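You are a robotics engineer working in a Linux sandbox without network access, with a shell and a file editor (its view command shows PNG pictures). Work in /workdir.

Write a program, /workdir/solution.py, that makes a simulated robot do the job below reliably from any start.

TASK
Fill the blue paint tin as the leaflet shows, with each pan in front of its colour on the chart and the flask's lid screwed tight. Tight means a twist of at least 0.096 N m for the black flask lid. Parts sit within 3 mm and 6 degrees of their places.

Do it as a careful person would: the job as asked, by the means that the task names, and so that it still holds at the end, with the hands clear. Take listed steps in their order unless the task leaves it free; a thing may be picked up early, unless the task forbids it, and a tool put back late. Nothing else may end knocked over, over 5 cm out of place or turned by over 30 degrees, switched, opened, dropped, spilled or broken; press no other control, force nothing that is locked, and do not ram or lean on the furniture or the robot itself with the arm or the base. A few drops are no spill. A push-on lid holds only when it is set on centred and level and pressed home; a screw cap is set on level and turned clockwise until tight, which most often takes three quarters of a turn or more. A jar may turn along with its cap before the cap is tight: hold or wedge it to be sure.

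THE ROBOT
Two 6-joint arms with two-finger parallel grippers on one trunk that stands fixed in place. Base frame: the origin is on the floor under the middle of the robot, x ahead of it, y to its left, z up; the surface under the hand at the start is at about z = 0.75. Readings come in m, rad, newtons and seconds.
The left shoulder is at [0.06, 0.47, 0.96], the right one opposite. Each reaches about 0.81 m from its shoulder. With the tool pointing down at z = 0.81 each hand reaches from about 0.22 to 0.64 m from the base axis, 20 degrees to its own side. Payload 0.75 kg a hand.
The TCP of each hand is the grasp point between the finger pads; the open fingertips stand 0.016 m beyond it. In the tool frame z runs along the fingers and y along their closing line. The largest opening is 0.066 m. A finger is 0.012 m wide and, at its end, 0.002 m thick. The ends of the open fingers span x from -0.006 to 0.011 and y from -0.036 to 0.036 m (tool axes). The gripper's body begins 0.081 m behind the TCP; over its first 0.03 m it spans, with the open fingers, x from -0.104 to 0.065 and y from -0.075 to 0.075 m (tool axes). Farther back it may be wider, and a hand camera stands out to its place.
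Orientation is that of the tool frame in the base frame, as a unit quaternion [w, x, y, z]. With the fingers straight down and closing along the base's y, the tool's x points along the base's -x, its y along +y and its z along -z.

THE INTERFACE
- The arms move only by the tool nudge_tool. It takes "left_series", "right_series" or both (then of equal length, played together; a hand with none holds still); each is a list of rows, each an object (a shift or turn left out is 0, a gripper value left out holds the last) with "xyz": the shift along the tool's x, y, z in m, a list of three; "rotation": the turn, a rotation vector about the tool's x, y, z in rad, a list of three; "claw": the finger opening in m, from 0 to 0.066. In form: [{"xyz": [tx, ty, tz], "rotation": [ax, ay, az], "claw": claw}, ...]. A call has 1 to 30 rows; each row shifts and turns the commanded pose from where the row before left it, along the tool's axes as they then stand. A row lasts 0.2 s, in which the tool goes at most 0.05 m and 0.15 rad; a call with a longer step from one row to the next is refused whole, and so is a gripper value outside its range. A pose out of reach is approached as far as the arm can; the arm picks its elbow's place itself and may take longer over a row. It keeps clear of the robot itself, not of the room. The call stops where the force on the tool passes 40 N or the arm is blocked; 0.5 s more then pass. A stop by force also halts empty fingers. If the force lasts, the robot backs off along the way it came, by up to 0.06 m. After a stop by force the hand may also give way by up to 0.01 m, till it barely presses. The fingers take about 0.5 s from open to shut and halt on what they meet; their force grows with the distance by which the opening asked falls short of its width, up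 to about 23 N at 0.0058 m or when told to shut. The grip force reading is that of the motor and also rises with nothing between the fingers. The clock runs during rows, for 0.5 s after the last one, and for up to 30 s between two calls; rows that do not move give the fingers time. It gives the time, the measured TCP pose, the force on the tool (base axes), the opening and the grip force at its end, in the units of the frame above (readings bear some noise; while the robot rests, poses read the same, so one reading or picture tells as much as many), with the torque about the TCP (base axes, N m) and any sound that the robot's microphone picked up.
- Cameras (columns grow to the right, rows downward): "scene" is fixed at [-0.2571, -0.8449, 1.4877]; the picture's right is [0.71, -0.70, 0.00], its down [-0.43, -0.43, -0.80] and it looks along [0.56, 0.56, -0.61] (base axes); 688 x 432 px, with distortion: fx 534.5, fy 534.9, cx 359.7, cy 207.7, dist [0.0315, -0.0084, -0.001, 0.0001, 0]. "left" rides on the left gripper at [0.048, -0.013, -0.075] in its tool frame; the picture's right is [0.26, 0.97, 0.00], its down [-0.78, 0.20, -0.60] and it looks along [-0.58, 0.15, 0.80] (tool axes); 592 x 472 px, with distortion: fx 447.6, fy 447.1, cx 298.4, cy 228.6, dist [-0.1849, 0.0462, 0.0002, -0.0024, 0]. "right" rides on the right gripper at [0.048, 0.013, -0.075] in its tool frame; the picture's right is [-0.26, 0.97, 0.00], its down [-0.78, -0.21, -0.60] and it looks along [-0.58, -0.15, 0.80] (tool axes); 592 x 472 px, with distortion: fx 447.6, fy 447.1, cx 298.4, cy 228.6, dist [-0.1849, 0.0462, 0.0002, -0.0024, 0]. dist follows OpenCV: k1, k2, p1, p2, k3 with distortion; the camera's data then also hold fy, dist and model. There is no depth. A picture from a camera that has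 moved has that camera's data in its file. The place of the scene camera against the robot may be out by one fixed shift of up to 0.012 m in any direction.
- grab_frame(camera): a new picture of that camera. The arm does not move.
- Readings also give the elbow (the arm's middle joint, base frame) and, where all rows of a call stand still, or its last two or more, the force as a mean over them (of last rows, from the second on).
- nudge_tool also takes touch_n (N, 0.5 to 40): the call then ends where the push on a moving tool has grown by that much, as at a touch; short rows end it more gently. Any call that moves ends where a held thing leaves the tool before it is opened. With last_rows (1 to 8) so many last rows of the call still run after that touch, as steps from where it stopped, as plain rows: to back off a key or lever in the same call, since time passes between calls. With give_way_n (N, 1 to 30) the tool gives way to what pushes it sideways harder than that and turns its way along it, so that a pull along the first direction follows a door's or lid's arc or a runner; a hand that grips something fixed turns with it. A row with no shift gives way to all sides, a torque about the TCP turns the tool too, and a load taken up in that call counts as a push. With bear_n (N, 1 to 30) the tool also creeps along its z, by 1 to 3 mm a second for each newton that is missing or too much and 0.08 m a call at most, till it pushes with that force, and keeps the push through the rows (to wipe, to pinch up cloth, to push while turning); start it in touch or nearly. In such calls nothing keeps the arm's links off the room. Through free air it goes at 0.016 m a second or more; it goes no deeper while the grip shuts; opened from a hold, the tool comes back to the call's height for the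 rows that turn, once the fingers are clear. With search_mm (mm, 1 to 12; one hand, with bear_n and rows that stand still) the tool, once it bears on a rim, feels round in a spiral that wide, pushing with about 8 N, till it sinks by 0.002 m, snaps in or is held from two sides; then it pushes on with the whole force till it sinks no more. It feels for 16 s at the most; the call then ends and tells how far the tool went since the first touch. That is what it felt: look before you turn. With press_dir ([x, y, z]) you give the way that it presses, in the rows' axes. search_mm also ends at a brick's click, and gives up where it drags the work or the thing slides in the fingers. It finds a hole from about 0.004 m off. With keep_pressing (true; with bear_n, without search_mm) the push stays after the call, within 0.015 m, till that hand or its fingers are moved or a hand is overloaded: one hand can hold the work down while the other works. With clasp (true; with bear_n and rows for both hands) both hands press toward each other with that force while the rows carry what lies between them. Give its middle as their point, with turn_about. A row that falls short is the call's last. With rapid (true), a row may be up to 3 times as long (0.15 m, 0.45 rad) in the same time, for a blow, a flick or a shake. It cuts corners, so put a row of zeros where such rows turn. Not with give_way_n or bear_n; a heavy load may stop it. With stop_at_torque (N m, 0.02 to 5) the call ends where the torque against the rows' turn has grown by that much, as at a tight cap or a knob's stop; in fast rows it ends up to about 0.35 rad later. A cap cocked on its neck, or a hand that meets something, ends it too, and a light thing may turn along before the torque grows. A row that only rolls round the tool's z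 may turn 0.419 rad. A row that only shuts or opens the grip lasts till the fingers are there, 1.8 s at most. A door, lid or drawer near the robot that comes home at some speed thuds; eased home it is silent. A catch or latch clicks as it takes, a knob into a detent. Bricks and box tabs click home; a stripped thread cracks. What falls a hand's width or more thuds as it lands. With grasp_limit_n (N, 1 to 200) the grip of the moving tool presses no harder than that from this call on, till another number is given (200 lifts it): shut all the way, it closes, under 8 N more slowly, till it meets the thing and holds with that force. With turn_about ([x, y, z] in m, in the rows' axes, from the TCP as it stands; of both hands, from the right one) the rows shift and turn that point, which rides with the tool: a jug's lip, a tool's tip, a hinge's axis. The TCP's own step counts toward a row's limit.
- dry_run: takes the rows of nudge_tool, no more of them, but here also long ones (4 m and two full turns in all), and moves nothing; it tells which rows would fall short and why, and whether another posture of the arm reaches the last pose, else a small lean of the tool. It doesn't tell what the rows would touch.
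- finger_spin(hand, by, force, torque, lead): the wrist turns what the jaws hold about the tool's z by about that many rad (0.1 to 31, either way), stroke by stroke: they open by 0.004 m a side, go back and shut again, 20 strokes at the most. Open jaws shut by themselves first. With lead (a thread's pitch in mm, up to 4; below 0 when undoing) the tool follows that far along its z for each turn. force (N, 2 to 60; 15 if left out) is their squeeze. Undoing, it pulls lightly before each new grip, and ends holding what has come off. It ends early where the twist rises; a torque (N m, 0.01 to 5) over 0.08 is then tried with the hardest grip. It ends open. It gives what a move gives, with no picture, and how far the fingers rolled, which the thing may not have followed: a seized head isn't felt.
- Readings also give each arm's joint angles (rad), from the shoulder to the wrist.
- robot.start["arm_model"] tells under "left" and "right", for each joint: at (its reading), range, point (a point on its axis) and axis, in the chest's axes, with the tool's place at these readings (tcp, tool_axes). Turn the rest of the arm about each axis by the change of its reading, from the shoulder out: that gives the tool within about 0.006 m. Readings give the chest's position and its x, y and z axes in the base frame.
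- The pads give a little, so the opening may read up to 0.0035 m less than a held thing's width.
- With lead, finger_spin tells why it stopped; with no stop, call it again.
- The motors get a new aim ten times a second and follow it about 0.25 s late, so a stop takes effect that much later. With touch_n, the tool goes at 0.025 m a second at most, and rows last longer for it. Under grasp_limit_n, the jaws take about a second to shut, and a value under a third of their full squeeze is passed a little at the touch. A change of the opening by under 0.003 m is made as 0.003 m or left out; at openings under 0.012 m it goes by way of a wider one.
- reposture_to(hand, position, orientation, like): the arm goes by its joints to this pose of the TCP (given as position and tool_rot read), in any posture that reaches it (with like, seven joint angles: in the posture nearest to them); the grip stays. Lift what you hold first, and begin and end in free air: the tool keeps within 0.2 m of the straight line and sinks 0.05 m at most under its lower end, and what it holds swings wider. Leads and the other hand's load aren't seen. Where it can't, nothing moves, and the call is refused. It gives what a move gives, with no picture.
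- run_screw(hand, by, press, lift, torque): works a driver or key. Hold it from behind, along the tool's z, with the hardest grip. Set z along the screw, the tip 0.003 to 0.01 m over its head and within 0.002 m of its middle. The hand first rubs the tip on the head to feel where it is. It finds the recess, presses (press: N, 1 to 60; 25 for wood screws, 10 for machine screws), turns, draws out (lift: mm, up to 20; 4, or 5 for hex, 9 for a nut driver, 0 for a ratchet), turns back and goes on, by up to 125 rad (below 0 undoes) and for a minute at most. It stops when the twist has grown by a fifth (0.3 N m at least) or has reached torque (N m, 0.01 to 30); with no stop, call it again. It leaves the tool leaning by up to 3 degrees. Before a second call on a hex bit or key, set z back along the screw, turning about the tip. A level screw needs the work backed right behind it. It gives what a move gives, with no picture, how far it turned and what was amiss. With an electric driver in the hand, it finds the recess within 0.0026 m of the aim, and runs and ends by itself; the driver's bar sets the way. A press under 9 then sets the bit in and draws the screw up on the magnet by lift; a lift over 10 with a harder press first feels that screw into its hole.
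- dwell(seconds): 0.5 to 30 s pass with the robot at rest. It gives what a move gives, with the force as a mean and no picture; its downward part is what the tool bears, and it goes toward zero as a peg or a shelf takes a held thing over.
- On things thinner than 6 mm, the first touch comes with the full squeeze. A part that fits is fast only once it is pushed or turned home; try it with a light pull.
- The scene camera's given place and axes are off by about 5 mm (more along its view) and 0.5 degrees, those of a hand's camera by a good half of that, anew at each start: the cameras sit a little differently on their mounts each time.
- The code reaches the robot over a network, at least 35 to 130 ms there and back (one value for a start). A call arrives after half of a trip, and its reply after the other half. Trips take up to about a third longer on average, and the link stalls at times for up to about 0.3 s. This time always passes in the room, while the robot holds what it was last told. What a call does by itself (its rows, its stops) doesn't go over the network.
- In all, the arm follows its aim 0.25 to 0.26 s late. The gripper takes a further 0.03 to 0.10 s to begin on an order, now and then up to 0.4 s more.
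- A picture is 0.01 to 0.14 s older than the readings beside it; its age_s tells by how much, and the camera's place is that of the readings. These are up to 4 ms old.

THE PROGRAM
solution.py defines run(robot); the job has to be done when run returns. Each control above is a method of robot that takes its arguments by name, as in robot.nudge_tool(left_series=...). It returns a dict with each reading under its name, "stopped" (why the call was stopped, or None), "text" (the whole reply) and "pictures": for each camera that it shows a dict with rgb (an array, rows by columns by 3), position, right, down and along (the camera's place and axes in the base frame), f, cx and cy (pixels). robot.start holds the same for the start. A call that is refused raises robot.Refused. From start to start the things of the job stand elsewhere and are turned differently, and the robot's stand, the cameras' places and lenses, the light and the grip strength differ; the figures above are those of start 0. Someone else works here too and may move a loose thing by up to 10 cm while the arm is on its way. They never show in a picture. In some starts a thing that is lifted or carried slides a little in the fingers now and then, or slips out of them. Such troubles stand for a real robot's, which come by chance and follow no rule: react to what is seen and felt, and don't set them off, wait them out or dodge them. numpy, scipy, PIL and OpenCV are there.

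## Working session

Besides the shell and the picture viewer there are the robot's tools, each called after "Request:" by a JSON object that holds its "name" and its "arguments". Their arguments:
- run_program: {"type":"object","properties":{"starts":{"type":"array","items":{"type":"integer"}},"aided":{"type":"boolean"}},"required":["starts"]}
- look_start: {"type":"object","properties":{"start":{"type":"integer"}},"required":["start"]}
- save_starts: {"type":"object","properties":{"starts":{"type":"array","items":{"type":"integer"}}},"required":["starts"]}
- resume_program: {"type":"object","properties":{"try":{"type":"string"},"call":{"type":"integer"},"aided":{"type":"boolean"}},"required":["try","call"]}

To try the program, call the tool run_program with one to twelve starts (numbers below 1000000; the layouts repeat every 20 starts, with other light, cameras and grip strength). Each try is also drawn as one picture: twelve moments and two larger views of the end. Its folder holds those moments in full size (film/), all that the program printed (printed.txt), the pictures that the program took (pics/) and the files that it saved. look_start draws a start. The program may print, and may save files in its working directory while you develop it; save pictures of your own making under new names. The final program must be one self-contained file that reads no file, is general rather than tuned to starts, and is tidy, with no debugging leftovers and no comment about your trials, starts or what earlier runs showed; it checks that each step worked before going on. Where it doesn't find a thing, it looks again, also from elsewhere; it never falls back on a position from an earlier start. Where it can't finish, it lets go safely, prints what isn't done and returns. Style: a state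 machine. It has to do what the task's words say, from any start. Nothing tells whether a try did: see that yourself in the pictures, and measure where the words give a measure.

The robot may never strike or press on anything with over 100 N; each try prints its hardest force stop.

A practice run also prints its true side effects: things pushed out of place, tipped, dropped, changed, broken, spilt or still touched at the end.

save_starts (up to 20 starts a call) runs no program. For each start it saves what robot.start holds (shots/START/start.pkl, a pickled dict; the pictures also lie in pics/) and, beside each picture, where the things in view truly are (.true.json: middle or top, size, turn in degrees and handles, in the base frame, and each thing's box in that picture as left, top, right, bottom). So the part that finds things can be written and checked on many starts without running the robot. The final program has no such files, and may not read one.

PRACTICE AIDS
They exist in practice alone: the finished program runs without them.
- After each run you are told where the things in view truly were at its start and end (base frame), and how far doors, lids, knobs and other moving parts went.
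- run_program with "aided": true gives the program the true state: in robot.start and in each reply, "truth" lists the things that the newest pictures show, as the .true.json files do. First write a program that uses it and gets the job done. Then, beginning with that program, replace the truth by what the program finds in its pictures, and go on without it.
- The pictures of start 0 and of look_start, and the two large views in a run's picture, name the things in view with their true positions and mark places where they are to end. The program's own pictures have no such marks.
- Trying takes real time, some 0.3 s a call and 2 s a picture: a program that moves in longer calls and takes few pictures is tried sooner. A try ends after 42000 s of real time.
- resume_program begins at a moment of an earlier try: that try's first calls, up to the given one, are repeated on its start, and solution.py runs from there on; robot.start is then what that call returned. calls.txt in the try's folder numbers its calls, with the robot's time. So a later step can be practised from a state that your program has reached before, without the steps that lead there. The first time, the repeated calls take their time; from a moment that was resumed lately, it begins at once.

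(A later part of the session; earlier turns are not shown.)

Request:
{"name": "run_program", "arguments": {"starts": [36,37,38,39,40,41,42,43,44,45,46,47]}}

```text
start 36: the program ran to its end; ended at 610 s after 359 calls; force stops 0; side effects: none; picture: runs/027_start36/film.png
truly, at the start (base frame, m): orange paint pan middle [0.293, 0.115, 0.762], turned -97.0 degrees; red paint pan middle [0.293, -0.215, 0.762], turned -87.0 degrees; teal paint pan middle [0.293, 0.175, 0.762], turned -82.0 degrees; brown paint pan middle [0.293, -0.275, 0.762], turned -84.0 degrees; red travel brush middle [0.367, 0.158, 0.77], turned -33.0 degrees; square water flask middle [0.367, -0.225, 0.774], turned -90.0 degrees; black flask lid middle [0.367, -0.295, 0.763], turned -90.0 degrees; paint tin lid middle [0.356, -0.05, 0.762], turned to 180.0 degrees (shut 0.0, open 180.0); paint parts board middle [0.305, -0.05, 0.761], turned -90.0 degrees; blue paint tin middle [0.252, -0.05, 0.769], turned -90.0 degrees; paint rag middle [0.533, 0.022, 0.759], its own corners [[0.612, 0.078, 0.754], [0.626, -0.006, 0.753], [0.474, -0.073, 0.753], [0.449, 0.091, 0.754]], 80% lying open; watercolour block middle [0.54, -0.165, 0.754], turned -90.0 degrees; paint tin leaflet middle [0.332, -0.604, 0.883], turned -93.0 degrees; eraser middle [0.5, -0.325, 0.756], turned -65.0 degrees; sharpener crank middle [0.73, 0.06, 0.809], turned to 0.0 degrees (shut 0.0, open 360.0); ruler middle [0.62, 0.225, 0.751], turned -2.0 degrees
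truly, at the end (base frame, m): yellow paint pan middle [0.266, 0.052, 0.779], turned 91.0 degrees; orange paint pan middle [0.267, 0.03, 0.779], turned -90.0 degrees; red paint pan middle [0.267, 0.007, 0.779], turned -90.0 degrees; purple paint pan middle [0.267, -0.016, 0.779], turned -89.0 degrees; blue paint pan middle [0.267, -0.038, 0.779], turned 91.0 degrees; teal paint pan middle [0.267, -0.06, 0.779], turned -90.0 degrees; green paint pan middle [0.267, -0.083, 0.779], turned 90.0 degrees; brown paint pan middle [0.268, -0.106, 0.779], turned -90.0 degrees; red travel brush middle [0.227, -0.019, 0.78], turned -178.0 degrees; square water flask middle [0.253, -0.141, 0.778], turned 0.0 degrees; black flask lid middle [0.253, -0.141, 0.794], turned -116.0 degrees; paint tin leaflet middle [0.332, -0.604, 0.883], turned -93.0 degrees; eraser middle [0.5, -0.325, 0.756], turned -65.0 degrees
truly, parts that move: paint tin lid turns from 0 (shut) to 180 (open) degrees: 180 at the start, 180 to 180 on the way, 180 at the end; sharpener crank turns from 0 (shut) to 360 (open) degrees: 0 at the start, 0 to 0 on the way, 0 at the end

start 37: the program ran to its end; ended at 519 s after 302 calls; force stops 0; side effects: none; picture: runs/027_start37/film.png
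truly, at the start (base frame, m): yellow paint pan middle [0.333, -0.225, 0.762], turned -85.0 degrees; orange paint pan middle [0.393, 0.165, 0.762], turned -97.0 degrees; red paint pan middle [0.378, -0.181, 0.762], turned -31.0 degrees; purple paint pan middle [0.333, 0.225, 0.762], turned -90.0 degrees; blue paint pan middle [0.333, -0.165, 0.762], turned -94.0 degrees; teal paint pan middle [0.393, 0.225, 0.762], turned -82.0 degrees; green paint pan middle [0.317, 0.164, 0.762], turned -161.0 degrees; brown paint pan middle [0.393, -0.225, 0.762], turned -84.0 degrees; red travel brush middle [0.467, 0.208, 0.77], turned -32.0 degrees; square water flask middle [0.467, -0.175, 0.774], turned -90.0 degrees; black flask lid middle [0.467, -0.245, 0.763], turned -90.0 degrees; blue paint tin middle [0.352, 0.0, 0.769], turned -90.0 degrees; paint parts board middle [0.405, 0.0, 0.761], turned -90.0 degrees; paint tin lid middle [0.456, 0.0, 0.762], turned to 180.0 degrees (shut 0.0, open 180.0); eraser middle [0.6, -0.275, 0.756], turned -65.0 degrees; paint tin leaflet middle [0.464, -0.561, 0.883], turned -92.0 degrees
truly, at the end (base frame, m): yellow paint pan middle [0.367, 0.101, 0.779], turned 90.0 degrees; orange paint pan middle [0.367, 0.078, 0.779], turned -90.0 degrees; red paint pan middle [0.367, 0.056, 0.779], turned -90.0 degrees; purple paint pan middle [0.367, 0.033, 0.779], turned -89.0 degrees; blue paint pan middle [0.367, 0.01, 0.779], turned -90.0 degrees; teal paint pan middle [0.367, -0.012, 0.779], turned -90.0 degrees; green paint pan middle [0.367, -0.035, 0.779], turned 90.0 degrees; brown paint pan middle [0.367, -0.058, 0.779], turned -89.0 degrees; red travel brush middle [0.327, 0.029, 0.78], turned -178.0 degrees; square water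 flask middle [0.353, -0.092, 0.778], turned -91.0 degrees; black flask lid middle [0.353, -0.092, 0.794], turned -120.0 degrees; paint tin leaflet middle [0.464, -0.561, 0.883], turned -92.0 degrees
truly, parts that move: paint tin lid turns from 0 (shut) to 180 (open) degrees: 180 at the start, 180 to 180 on the way, 180 at the end

start 38: the program ran to its end; ended at 513 s after 306 calls; force stops 0; side effects: none; picture: runs/027_start38/film.png
truly, at the start (base frame, m): yellow paint pan middle [0.333, -0.075, 0.762], turned -85.0 degrees; orange paint pan middle [0.411, 0.298, 0.762], turned -105.0 degrees; red paint pan middle [0.393, -0.015, 0.762], turned -87.0 degrees; purple paint pan middle [0.333, 0.375, 0.762], turned -90.0 degrees; blue paint pan middle [0.333, -0.015, 0.762], turned -94.0 degrees; teal paint pan middle [0.406, 0.392, 0.762], turned 13.0 degrees; green paint pan middle [0.333, 0.315, 0.762], turned -92.0 degrees; brown paint pan middle [0.393, -0.075, 0.762], turned -84.0 degrees; red travel brush middle [0.467, 0.358, 0.77], turned -34.0 degrees; square water flask middle [0.468, -0.044, 0.774], turned -148.0 degrees; black flask lid middle [0.47, -0.113, 0.763], turned 6.0 degrees; blue paint tin middle [0.352, 0.15, 0.769], turned -90.0 degrees; paint parts board middle [0.405, 0.15, 0.761], turned -90.0 degrees; paint tin lid middle [0.456, 0.15, 0.762], turned to 180.0 degrees (shut 0.0, open 180.0); eraser middle [0.6, -0.125, 0.756], turned -65.0 degrees; watercolour block middle [0.64, 0.035, 0.754], turned -90.0 degrees
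truly, at the end (base frame, m): yellow paint pan middle [0.366, 0.251, 0.779], turned -91.0 degrees; orange paint pan middle [0.366, 0.228, 0.779], turned 90.0 degrees; red paint pan middle [0.365, 0.206, 0.779], turned -90.0 degrees; purple paint pan middle [0.365, 0.183, 0.779], turned -90.0 degrees; blue paint pan middle [0.365, 0.161, 0.779], turned -90.0 degrees; teal paint pan middle [0.365, 0.138, 0.779], turned 90.0 degrees; green paint pan middle [0.365, 0.116, 0.779], turned 90.0 degrees; brown paint pan middle [0.365, 0.093, 0.779], turned 90.0 degrees; red travel brush middle [0.325, 0.181, 0.78], turned -179.0 degrees; square water flask middle [0.35, 0.058, 0.778], turned -91.0 degrees; black flask lid middle [0.35, 0.058, 0.794], turned 96.0 degrees; paint tin leaflet middle [0.424, -0.438, 0.883], turned -93.0 degrees; blue paint tin middle [0.35, 0.151, 0.769], turned -90.0 degrees
truly, parts that move: paint tin lid turns from 0 (shut) to 180 (open) degrees: 180 at the start, 180 to 180 on the way, 180 at the end

start 39: the program ran to its end; ended at 606 s after 350 calls; force stops 0; side effects: none; picture: runs/027_start39/film.png
truly, at the start (base frame, m): yellow paint pan middle [0.233, -0.275, 0.762], turned -85.0 degrees; orange paint pan middle [0.293, 0.115, 0.762], turned -97.0 degrees; red paint pan middle [0.293, -0.215, 0.762], turned -87.0 degrees; purple paint pan middle [0.233, 0.175, 0.762], turned -90.0 degrees; blue paint pan middle [0.233, -0.215, 0.762], turned -94.0 degrees; teal paint pan middle [0.293, 0.175, 0.762], turned -82.0 degrees; green paint pan middle [0.233, 0.115, 0.762], turned -92.0 degrees; brown paint pan middle [0.293, -0.275, 0.762], turned -84.0 degrees; red travel brush middle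 [0.367, 0.158, 0.77], turned -32.0 degrees; square water flask middle [0.365, -0.242, 0.774], turned -118.0 degrees; black flask lid middle [0.364, -0.31, 0.763], turned 137.0 degrees; eraser middle [0.5, -0.325, 0.756], turned -65.0 degrees; blue paint tin middle [0.252, -0.05, 0.769], turned -90.0 degrees; paint tin lid middle [0.356, -0.05, 0.762], turned to 180.0 degrees (shut 0.0, open 180.0); paint parts board middle [0.305, -0.05, 0.761], turned -90.0 degrees; watercolour block middle [0.54, -0.165, 0.754], turned -90.0 degrees
truly, at the end (base frame, m): yellow paint pan middle [0.267, 0.053, 0.779], turned 90.0 degrees; orange paint pan middle [0.267, 0.03, 0.779], turned -90.0 degrees; red paint pan middle [0.267, 0.008, 0.779], turned -90.0 degrees; purple paint pan middle [0.268, -0.015, 0.779], turned 90.0 degrees; blue paint pan middle [0.267, -0.037, 0.779], turned 90.0 degrees; teal paint pan middle [0.267, -0.06, 0.779], turned -90.0 degrees; green paint pan middle [0.268, -0.082, 0.779], turned 90.0 degrees; brown paint pan middle [0.268, -0.105, 0.779], turned -90.0 degrees; red travel brush middle [0.227, -0.018, 0.78], turned -179.0 degrees; square water flask middle [0.252, -0.14, 0.778], turned -1.0 degrees; black flask lid middle [0.252, -0.14, 0.794], turned 107.0 degrees; paint tin leaflet middle [0.301, -0.608, 0.883], turned -89.0 degrees; eraser middle [0.5, -0.325, 0.756], turned -65.0 degrees
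truly, parts that move: paint tin lid turns from 0 (shut) to 180 (open) degrees: 180 at the start, 180 to 180 on the way, 180 at the end

start 40: the program ran to its end; ended at 517 s after 295 calls; force stops 0; side effects: none; picture: runs/027_start40/film.png
truly, at the start (base frame, m): yellow paint pan middle [0.34, -0.23, 0.762], turned -65.0 degrees; orange paint pan middle [0.393, 0.165, 0.762], turned -97.0 degrees; red paint pan middle [0.393, -0.165, 0.762], turned -87.0 degrees; purple paint pan middle [0.333, 0.225, 0.762], turned -90.0 degrees; blue paint pan middle [0.333, -0.165, 0.762], turned -94.0 degrees; teal paint pan middle [0.393, 0.225, 0.762], turned -82.0 degrees; green paint pan middle [0.333, 0.165, 0.762], turned -92.0 degrees; brown paint pan middle [0.393, -0.225, 0.762], turned -84.0 degrees; red travel brush middle [0.467, 0.208, 0.77], turned -33.0 degrees; square water flask middle [0.467, -0.175, 0.774], turned -90.0 degrees; black flask lid middle [0.448, -0.236, 0.763], turned -95.0 degrees; blue paint tin middle [0.352, 0.0, 0.769], turned -90.0 degrees; paint tin lid middle [0.456, 0.0, 0.762], turned to 180.0 degrees (shut 0.0, open 180.0); paint parts board middle [0.405, 0.0, 0.761], turned -90.0 degrees; paint rag middle [0.633, 0.072, 0.759], its own corners [[0.712, 0.128, 0.754], [0.726, 0.044, 0.753], [0.574, -0.023, 0.753], [0.549, 0.141, 0.754]], 80% lying open; watercolour block middle [0.64, -0.115, 0.754], turned -90.0 degrees
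truly, at the end (base frame, m): yellow paint pan middle [0.366, 0.1, 0.779], turned 90.0 degrees; orange paint pan middle [0.366, 0.078, 0.779], turned 90.0 degrees; red paint pan middle [0.367, 0.054, 0.779], turned -90.0 degrees; purple paint pan middle [0.367, 0.032, 0.779], turned -90.0 degrees; blue paint pan middle [0.367, 0.01, 0.779], turned -90.0 degrees; teal paint pan middle [0.367, -0.013, 0.779], turned -90.0 degrees; green paint pan middle [0.367, -0.036, 0.779], turned -90.0 degrees; brown paint pan middle [0.367, -0.059, 0.779], turned -90.0 degrees; red travel brush middle [0.327, 0.028, 0.78], turned -179.0 degrees; square water flask middle [0.352, -0.093, 0.778], turned 89.0 degrees; black flask lid middle [0.352, -0.093, 0.794], turned -126.0 degrees; paint tin leaflet middle [0.406, -0.578, 0.883], turned -92.0 degrees
truly, parts that move: paint tin lid turns from 0 (shut) to 180 (open) degrees: 180 at the start, 180 to 180 on the way, 180 at the end

start 41: the program ran to its end; ended at 680 s after 409 calls; force stops 0; side effects: none; picture: runs/027_start41/film.png
truly, at the start (base frame, m): yellow paint pan middle [0.233, -0.275, 0.762], turned -85.0 degrees; orange paint pan middle [0.293, 0.115, 0.762], turned -97.0 degrees; red paint pan middle [0.293, -0.215, 0.762], turned -87.0 degrees; purple paint pan middle [0.233, 0.175, 0.762], turned -90.0 degrees; blue paint pan middle [0.233, -0.215, 0.762], turned -94.0 degrees; teal paint pan middle [0.312, 0.188, 0.762], turned -56.0 degrees; green paint pan middle [0.233, 0.115, 0.762], turned -92.0 degrees; brown paint pan middle [0.293, -0.275, 0.762], turned -84.0 degrees; red travel brush middle [0.367, 0.158, 0.77], turned -34.0 degrees; square water flask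 middle [0.367, -0.225, 0.774], turned -90.0 degrees; black flask lid middle [0.385, -0.292, 0.763], turned -76.0 degrees; paint tin lid middle [0.356, -0.05, 0.762], turned to 180.0 degrees (shut 0.0, open 180.0); paint parts board middle [0.305, -0.05, 0.761], turned -90.0 degrees; blue paint tin middle [0.252, -0.05, 0.769], turned -90.0 degrees; eraser middle [0.5, -0.325, 0.756], turned -65.0 degrees; paint rag middle [0.533, 0.022, 0.759], its own corners [[0.612, 0.078, 0.754], [0.626, -0.006, 0.753], [0.474, -0.073, 0.753], [0.449, 0.091, 0.754]], 80% lying open
truly, at the end (base frame, m): yellow paint pan middle [0.267, 0.053, 0.779], turned -90.0 degrees; orange paint pan middle [0.267, 0.03, 0.779], turned -90.0 degrees; red paint pan middle [0.267, 0.008, 0.779], turned -90.0 degrees; purple paint pan middle [0.267, -0.015, 0.779], turned -90.0 degrees; blue paint pan middle [0.268, -0.038, 0.779], turned 90.0 degrees; teal paint pan middle [0.267, -0.06, 0.779], turned -89.0 degrees; green paint pan middle [0.267, -0.083, 0.779], turned 90.0 degrees; brown paint pan middle [0.267, -0.106, 0.779], turned -90.0 degrees; red travel brush middle [0.228, -0.018, 0.78], turned -179.0 degrees; square water flask middle [0.253, -0.14, 0.778], turned -91.0 degrees; black flask lid middle [0.253, -0.14, 0.794], turned -99.0 degrees; paint tin leaflet middle [0.324, -0.606, 0.883], turned -98.0 degrees; eraser middle [0.5, -0.325, 0.756], turned -65.0 degrees
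truly, parts that move: paint tin lid turns from 0 (shut) to 180 (open) degrees: 180 at the start, 180 to 180 on the way, 180 at the end
Trouble: the red pan is not where it was
Trouble: the right hand is held back

start 42: the program ran to its end; ended at 552 s after 320 calls; force stops 0; side effects: none; picture: runs/027_start42/film.png
truly, at the start (base frame, m): yellow paint pan middle [0.383, -0.175, 0.762], turned -85.0 degrees; orange paint pan middle [0.443, 0.215, 0.762], turned -97.0 degrees; red paint pan middle [0.443, -0.115, 0.762], turned -87.0 degrees; purple paint pan middle [0.383, 0.275, 0.762], turned -90.0 degrees; blue paint pan middle [0.383, -0.115, 0.762], turned -94.0 degrees; teal paint pan middle [0.443, 0.275, 0.762], turned -82.0 degrees; green paint pan middle [0.368, 0.197, 0.762], turned 58.0 degrees; brown paint pan middle [0.443, -0.175, 0.762], turned -84.0 degrees; red travel brush middle [0.517, 0.258, 0.77], turned -32.0 degrees; square water flask middle [0.517, -0.125, 0.774], turned -90.0 degrees; black flask lid middle [0.517, -0.195, 0.763], turned -90.0 degrees; blue paint tin middle [0.402, 0.05, 0.769], turned -90.0 degrees; paint parts board middle [0.455, 0.05, 0.761], turned -90.0 degrees; paint tin leaflet middle [0.473, -0.512, 0.883], turned -93.0 degrees; paint tin lid middle [0.506, 0.05, 0.762], turned to 180.0 degrees (shut 0.0, open 180.0); eraser middle [0.65, -0.225, 0.756], turned -65.0 degrees
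truly, at the end (base frame, m): yellow paint pan middle [0.415, 0.15, 0.779], turned -89.0 degrees; orange paint pan middle [0.415, 0.128, 0.779], turned 90.0 degrees; red paint pan middle [0.415, 0.105, 0.779], turned -90.0 degrees; purple paint pan middle [0.415, 0.083, 0.779], turned -90.0 degrees; blue paint pan middle [0.416, 0.06, 0.779], turned -90.0 degrees; teal paint pan middle [0.416, 0.038, 0.779], turned -90.0 degrees; green paint pan middle [0.416, 0.015, 0.779], turned -89.0 degrees; brown paint pan middle [0.416, -0.008, 0.779], turned -90.0 degrees; red travel brush middle [0.375, 0.08, 0.78], turned -178.0 degrees; square water flask middle [0.401, -0.043, 0.778], turned 0.0 degrees; black flask lid middle [0.401, -0.043, 0.794], turned -121.0 degrees; paint tin leaflet middle [0.473, -0.512, 0.883], turned -93.0 degrees
truly, parts that move: paint tin lid turns from 0 (shut) to 180 (open) degrees: 180 at the start, 180 to 180 on the way, 180 at the end

start 43: the program ran to its end; ended at 529 s after 307 calls; force stops 0; side effects: none; picture: runs/027_start43/film.png
truly, at the start (base frame, m): yellow paint pan middle [0.246, -0.222, 0.762], turned 172.0 degrees; orange paint pan middle [0.293, 0.165, 0.762], turned -97.0 degrees; red paint pan middle [0.293, -0.165, 0.762], turned -87.0 degrees; purple paint pan middle [0.233, 0.225, 0.762], turned -90.0 degrees; blue paint pan middle [0.233, -0.165, 0.762], turned -94.0 degrees; teal paint pan middle [0.293, 0.225, 0.762], turned -82.0 degrees; green paint pan middle [0.233, 0.165, 0.762], turned -92.0 degrees; brown paint pan middle [0.293, -0.225, 0.762], turned -84.0 degrees; red travel brush middle [0.367, 0.208, 0.77], turned -33.0 degrees; square water flask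 middle [0.367, -0.175, 0.774], turned -90.0 degrees; black flask lid middle [0.377, -0.247, 0.763], turned -177.0 degrees; paint tin lid middle [0.356, 0.0, 0.762], turned to 180.0 degrees (shut 0.0, open 180.0); paint parts board middle [0.305, 0.0, 0.761], turned -90.0 degrees; blue paint tin middle [0.252, 0.0, 0.769], turned -90.0 degrees; paint rag middle [0.533, 0.072, 0.759], its own corners [[0.612, 0.128, 0.754], [0.626, 0.044, 0.753], [0.474, -0.023, 0.753], [0.449, 0.141, 0.754]], 80% lying open; eraser middle [0.5, -0.275, 0.756], turned -65.0 degrees
truly, at the end (base frame, m): yellow paint pan middle [0.266, 0.1, 0.779], turned -90.0 degrees; orange paint pan middle [0.266, 0.078, 0.779], turned -90.0 degrees; red paint pan middle [0.267, 0.055, 0.779], turned -90.0 degrees; purple paint pan middle [0.267, 0.033, 0.779], turned 90.0 degrees; blue paint pan middle [0.266, 0.01, 0.779], turned -90.0 degrees; teal paint pan middle [0.267, -0.013, 0.779], turned -90.0 degrees; green paint pan middle [0.267, -0.036, 0.779], turned -90.0 degrees; brown paint pan middle [0.267, -0.058, 0.779], turned -89.0 degrees; red travel brush middle [0.227, 0.029, 0.78], turned -177.0 degrees; square water flask middle [0.252, -0.093, 0.778], turned -91.0 degrees; black flask lid middle [0.252, -0.093, 0.794], turned 163.0 degrees; paint tin leaflet middle [0.332, -0.578, 0.883], turned -97.0 degrees; eraser middle [0.5, -0.275, 0.756], turned -65.0 degrees
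truly, parts that move: paint tin lid turns from 0 (shut) to 180 (open) degrees: 180 at the start, 180 to 180 on the way, 180 at the end

start 44: the program ran to its end; ended at 619 s after 359 calls; force stops 0; side effects: none; picture: runs/027_start44/film.png
truly, at the start (base frame, m): yellow paint pan middle [0.418, -0.126, 0.762], turned -2.0 degrees; orange paint pan middle [0.493, 0.265, 0.762], turned -97.0 degrees; red paint pan middle [0.493, -0.065, 0.762], turned -87.0 degrees; purple paint pan middle [0.416, 0.34, 0.762], turned 86.0 degrees; blue paint pan middle [0.433, -0.065, 0.762], turned -94.0 degrees; teal paint pan middle [0.48, 0.337, 0.762], turned -147.0 degrees; green paint pan middle [0.433, 0.265, 0.762], turned -92.0 degrees; brown paint pan middle [0.493, -0.125, 0.762], turned -84.0 degrees; red travel brush middle [0.567, 0.308, 0.77], turned -31.0 degrees; square water flask middle [0.567, -0.075, 0.774], turned -90.0 degrees; black flask lid middle [0.553, -0.156, 0.763], turned 125.0 degrees; blue paint tin middle [0.452, 0.1, 0.769], turned -90.0 degrees; paint parts board middle [0.505, 0.1, 0.761], turned -90.0 degrees; paint tin lid middle [0.556, 0.1, 0.762], turned to 180.0 degrees (shut 0.0, open 180.0); paint rag middle [0.733, 0.172, 0.759], its own corners [[0.812, 0.228, 0.754], [0.826, 0.144, 0.753], [0.674, 0.077, 0.753], [0.649, 0.241, 0.754]], 80% lying open; eraser middle [0.7, -0.175, 0.756], turned -65.0 degrees
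truly, at the end (base frame, m): yellow paint pan middle [0.465, 0.202, 0.779], turned 90.0 degrees; orange paint pan middle [0.466, 0.179, 0.779], turned 90.0 degrees; red paint pan middle [0.466, 0.157, 0.779], turned -89.0 degrees; purple paint pan middle [0.466, 0.134, 0.779], turned 90.0 degrees; blue paint pan middle [0.465, 0.112, 0.779], turned -90.0 degrees; teal paint pan middle [0.465, 0.089, 0.779], turned -90.0 degrees; green paint pan middle [0.466, 0.066, 0.779], turned 90.0 degrees; brown paint pan middle [0.466, 0.044, 0.779], turned -90.0 degrees; red travel brush middle [0.426, 0.131, 0.78], turned -179.0 degrees; square water flask middle [0.451, 0.009, 0.778], turned -1.0 degrees; black flask lid middle [0.451, 0.009, 0.794], turned -161.0 degrees; paint tin leaflet middle [0.55, -0.456, 0.883], turned -95.0 degrees
truly, parts that move: paint tin lid turns from 0 (shut) to 180 (open) degrees: 180 at the start, 180 to 180 on the way, 180 at the end

start 45: the program ran to its end; ended at 625 s after 372 calls; force stops 0; side effects: none; picture: runs/027_start45/film.png
truly, at the start (base frame, m): yellow paint pan middle [0.414, -0.124, 0.762], turned 0.0 degrees; orange paint pan middle [0.493, 0.265, 0.762], turned -97.0 degrees; red paint pan middle [0.493, -0.065, 0.762], turned -87.0 degrees; purple paint pan middle [0.433, 0.325, 0.762], turned -90.0 degrees; blue paint pan middle [0.433, -0.065, 0.762], turned -94.0 degrees; teal paint pan middle [0.493, 0.325, 0.762], turned -82.0 degrees; green paint pan middle [0.42, 0.279, 0.762], turned -136.0 degrees; brown paint pan middle [0.493, -0.125, 0.762], turned -84.0 degrees; red travel brush middle [0.567, 0.308, 0.77], turned -31.0 degrees; square water flask middle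 [0.554, -0.063, 0.774], turned 89.0 degrees; black flask lid middle [0.567, -0.145, 0.763], turned -90.0 degrees; blue paint tin middle [0.452, 0.1, 0.769], turned -90.0 degrees; paint parts board middle [0.505, 0.1, 0.761], turned -90.0 degrees; paint tin lid middle [0.556, 0.1, 0.762], turned to 180.0 degrees (shut 0.0, open 180.0)
truly, at the end (base frame, m): yellow paint pan middle [0.464, 0.203, 0.779], turned 91.0 degrees; orange paint pan middle [0.464, 0.18, 0.779], turned 90.0 degrees; red paint pan middle [0.465, 0.158, 0.779], turned -90.0 degrees; purple paint pan middle [0.465, 0.135, 0.779], turned -89.0 degrees; blue paint pan middle [0.465, 0.113, 0.779], turned -90.0 degrees; teal paint pan middle [0.465, 0.09, 0.779], turned -89.0 degrees; green paint pan middle [0.465, 0.067, 0.779], turned 90.0 degrees; brown paint pan middle [0.465, 0.045, 0.779], turned -90.0 degrees; red travel brush middle [0.425, 0.133, 0.78], turned -178.0 degrees; square water flask middle [0.45, 0.01, 0.778], turned 179.0 degrees; black flask lid middle [0.45, 0.01, 0.794], turned -16.0 degrees; paint tin leaflet middle [0.526, -0.477, 0.883], turned -95.0 degrees
truly, parts that move: paint tin lid turns from 0 (shut) to 180 (open) degrees: 180 at the start, 180 to 180 on the way, 180 at the end
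Trouble: the brush does not sit in its place

start 46: the program ran to its end; ended at 540 s after 323 calls; force stops 0; side effects: none; picture: runs/027_start46/film.png
truly, at the start (base frame, m): yellow paint pan middle [0.233, -0.075, 0.762], turned -85.0 degrees; orange paint pan middle [0.293, 0.315, 0.762], turned -97.0 degrees; red paint pan middle [0.309, -0.008, 0.762], turned 20.0 degrees; purple paint pan middle [0.252, 0.359, 0.762], turned -176.0 degrees; blue paint pan middle [0.233, -0.015, 0.762], turned -94.0 degrees; teal paint pan middle [0.293, 0.375, 0.762], turned -82.0 degrees; green paint pan middle [0.233, 0.315, 0.762], turned -92.0 degrees; brown paint pan middle [0.308, -0.093, 0.762], turned 153.0 degrees; red travel brush middle [0.367, 0.358, 0.77], turned -34.0 degrees; square water flask middle [0.367, -0.025, 0.774], turned -90.0 degrees; black flask lid middle [0.367, -0.095, 0.763], turned -90.0 degrees; paint tin lid middle [0.356, 0.15, 0.762], turned to 180.0 degrees (shut 0.0, open 180.0); eraser middle [0.5, -0.125, 0.756], turned -65.0 degrees; paint parts board middle [0.305, 0.15, 0.761], turned -90.0 degrees; blue paint tin middle [0.252, 0.15, 0.769], turned -90.0 degrees; watercolour block middle [0.54, 0.035, 0.754], turned -90.0 degrees
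truly, at the end (base frame, m): yellow paint pan middle [0.266, 0.251, 0.779], turned -91.0 degrees; orange paint pan middle [0.267, 0.228, 0.779], turned 90.0 degrees; red paint pan middle [0.266, 0.206, 0.779], turned -90.0 degrees; purple paint pan middle [0.267, 0.183, 0.779], turned 90.0 degrees; blue paint pan middle [0.266, 0.161, 0.779], turned 90.0 degrees; teal paint pan middle [0.266, 0.138, 0.779], turned -90.0 degrees; green paint pan middle [0.266, 0.115, 0.779], turned -90.0 degrees; brown paint pan middle [0.266, 0.093, 0.779], turned 89.0 degrees; red travel brush middle [0.226, 0.18, 0.78], turned -179.0 degrees; square water flask middle [0.251, 0.058, 0.778], turned -1.0 degrees; black flask lid middle [0.251, 0.058, 0.794], turned -133.0 degrees; paint tin leaflet middle [0.354, -0.415, 0.883], turned -82.0 degrees; blue paint tin middle [0.251, 0.151, 0.769], turned -90.0 degrees; paint tin lid middle [0.355, 0.151, 0.762], turned to 180.0 degrees (shut 0.0, open 180.0); paint parts board middle [0.305, 0.15, 0.761], turned -90.0 degrees; creature sketch middle [0.584, -0.473, 0.835], its own corners [[0.501, -0.354, 0.797], [0.501, -0.592, 0.796], [0.667, -0.591, 0.874], [0.667, -0.354, 0.874]], 93% lying open
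truly, parts that move: paint tin lid turns from 0 (shut) to 180 (open) degrees: 180 at the start, 180 to 180 on the way, 180 at the end

start 47: the program ran to its end; ended at 510 s after 316 calls; force stops 0; side effects: none; picture: runs/027_start47/film.png
truly, at the start (base frame, m): yellow paint pan middle [0.336, -0.141, 0.762], turned 139.0 degrees; orange paint pan middle [0.393, 0.265, 0.762], turned -97.0 degrees; red paint pan middle [0.393, -0.065, 0.762], turned -87.0 degrees; purple paint pan middle [0.333, 0.325, 0.762], turned -90.0 degrees; blue paint pan middle [0.333, -0.065, 0.762], turned -94.0 degrees; teal paint pan middle [0.393, 0.325, 0.762], turned -82.0 degrees; green paint pan middle [0.325, 0.257, 0.762], turned -43.0 degrees; brown paint pan middle [0.393, -0.125, 0.762], turned -84.0 degrees; red travel brush middle [0.467, 0.308, 0.77], turned -33.0 degrees; square water flask middle [0.467, -0.075, 0.774], turned -90.0 degrees; black flask lid middle [0.478, -0.132, 0.763], turned -12.0 degrees; blue paint tin middle [0.352, 0.1, 0.769], turned -90.0 degrees; paint parts board middle [0.405, 0.1, 0.761], turned -90.0 degrees; paint tin lid middle [0.456, 0.1, 0.762], turned to 180.0 degrees (shut 0.0, open 180.0); eraser middle [0.6, -0.175, 0.756], turned -65.0 degrees; watercolour block middle [0.64, -0.015, 0.754], turned -90.0 degrees
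truly, at the end (base frame, m): yellow paint pan middle [0.365, 0.2, 0.779], turned 90.0 degrees; orange paint pan middle [0.365, 0.178, 0.779], turned 89.0 degrees; red paint pan middle [0.365, 0.155, 0.779], turned -90.0 degrees; purple paint pan middle [0.365, 0.133, 0.779], turned -90.0 degrees; blue paint pan middle [0.365, 0.11, 0.779], turned -90.0 degrees; teal paint pan middle [0.365, 0.088, 0.779], turned -90.0 degrees; green paint pan middle [0.365, 0.065, 0.779], turned -90.0 degrees; brown paint pan middle [0.364, 0.042, 0.779], turned -90.0 degrees; red travel brush middle [0.325, 0.129, 0.78], turned 0.0 degrees; square water flask middle [0.35, 0.007, 0.778], turned -91.0 degrees; black flask lid middle [0.35, 0.007, 0.794], turned -41.0 degrees; paint tin leaflet middle [0.435, -0.487, 0.883], turned -86.0 degrees
truly, parts that move: paint tin lid turns from 0 (shut) to 180 (open) degrees: 180 at the start, 180 to 180 on the way, 180 at the end
Trouble: the right hand is held back
```

View /workdir/runs/027_start47/film.png

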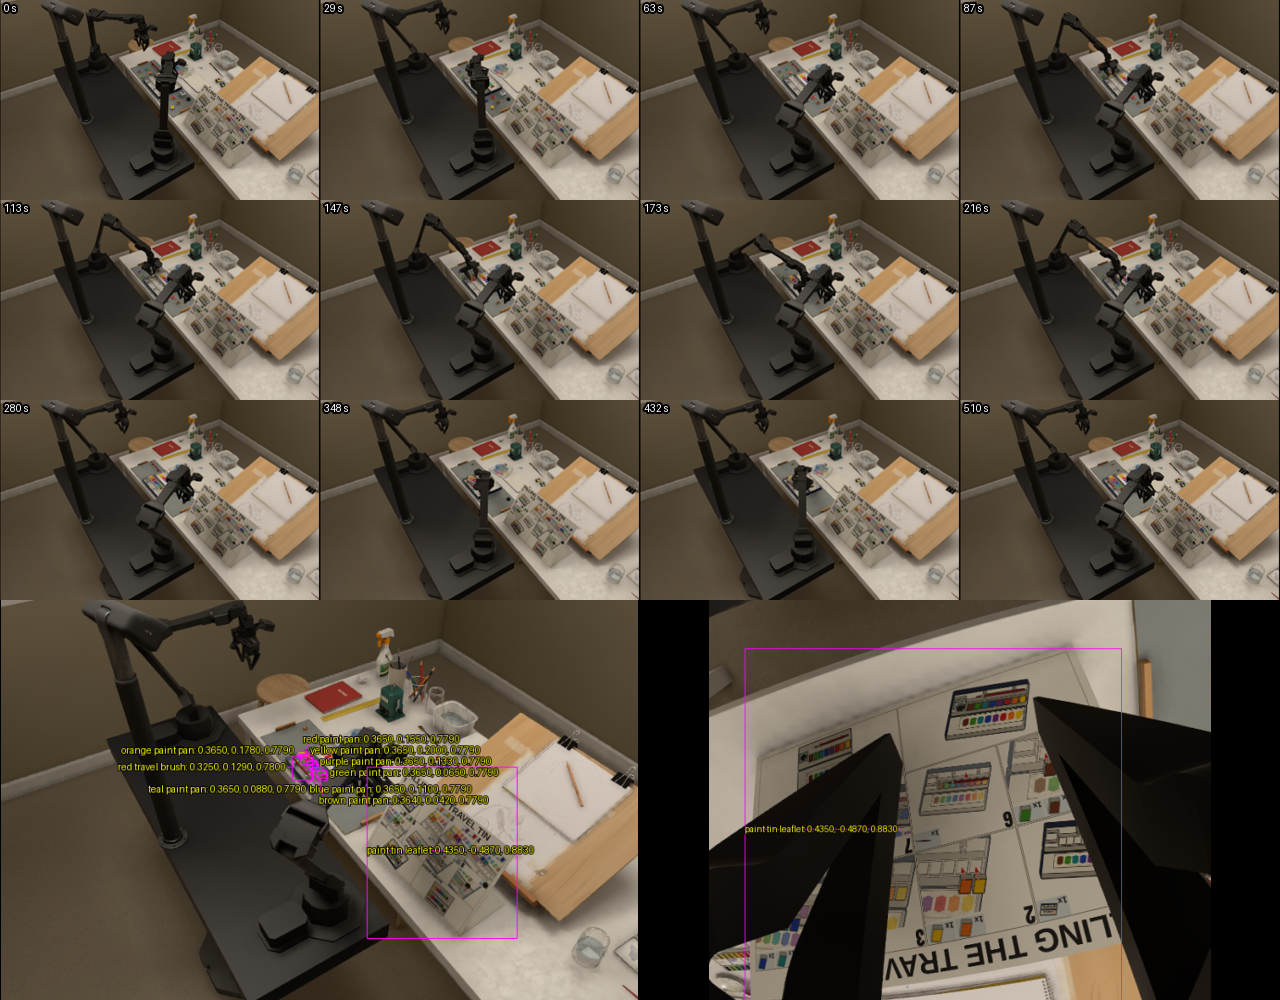

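```bash
cd /workdir; for s in 41 45 47; do ls runs/027_start$s; cat runs/027_start$s/printed.txt; head -5 runs/027_start$s/calls.txt; done; ls runs/027_start47/pics | tail -8
```

```text
calls.txt
film
film.png
pics
printed.txt
solution.py
Trouble: the red pan is not where it was
Trouble: the right hand is held back
1 3.7 s nudge_tool
2 8.9 s nudge_tool
3 11.3 s nudge_tool
4 13.9 s nudge_tool
5 14.0 s grab_frame
calls.txt
film
film.png
pics
printed.txt
solution.py
Trouble: the brush does not sit in its place
1 4.4 s nudge_tool
2 8.7 s nudge_tool
3 11.1 s nudge_tool
4 13.5 s nudge_tool
5 13.6 s grab_frame
calls.txt
film
film.png
pics
printed.txt
solution.py
Trouble: the right hand is held back
1 4.9 s nudge_tool
2 8.4 s nudge_tool
3 10.8 s nudge_tool
4 13.2 s nudge_tool
5 13.2 s grab_frame
323_right.json
323_right.png
342_right.json
342_right.png
352_right.json
352_right.png
356_left.json
356_left.png
```

```bash
cd /workdir && python3 - <<'EOF'
import glob, cv2, numpy as np
tiles=[]
for s in range(36,48):
    f=sorted(glob.glob(f'runs/027_start{s}/pics/*_left.png'))[-1]
    im=cv2.imread(f); im=cv2.resize(im,(444,354))
    cv2.putText(im,f'{s} {f.split("/")[-1]}',(5,18),0,0.6,(0,255,255),2)
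    tiles.append(im)
cv2.imwrite('/tmp/ends.png',np.vstack([np.hstack(tiles[i:i+4]) for i in (0,4,8)]))
EOF
for s in 41 45 47; do ls runs/027_start$s/pics/*.png | wc -l; done
```

```text
103
103
86
```

View /tmp/ends.png

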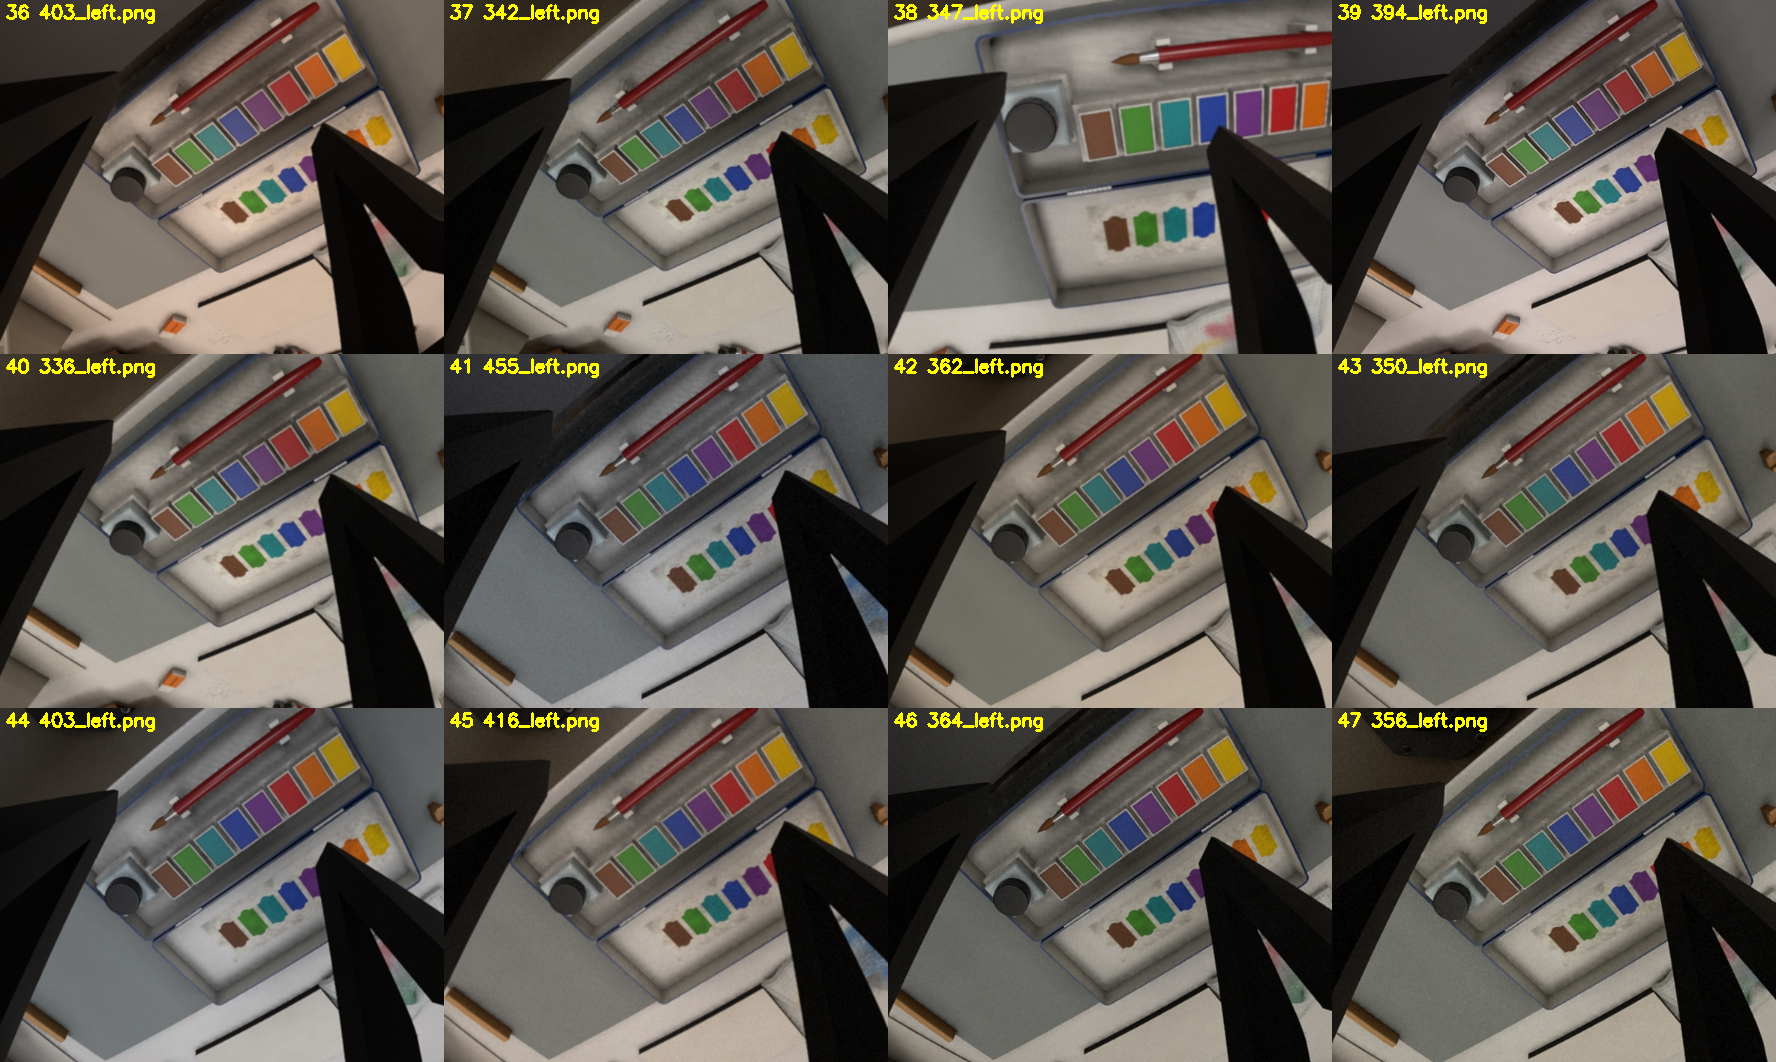

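```bash
cd /workdir && cat > sheet.py <<'EOF'
import sys, glob, cv2, numpy as np
d, a, b = sys.argv[1], int(sys.argv[2]), int(sys.argv[3])
fs = sorted(glob.glob(f'{d}/pics/*.png'))[a:b]
tiles=[]
for f in fs:
    im=cv2.resize(cv2.imread(f),(296,236)); cv2.putText(im,f.split("/")[-1][:-4],(5,16),0,0.5,(0,255,255),1); tiles.append(im)
while len(tiles)%6: tiles.append(np.zeros_like(tiles[0]))
cv2.imwrite(sys.argv[4],np.vstack([np.hstack(tiles[i:i+6]) for i in range(0,len(tiles),6)]))
EOF
python3 sheet.py runs/027_start41 12 48 /tmp/s41.png; python3 sheet.py runs/027_start45 70 94 /tmp/s45.png
```

```text
(no output)
```

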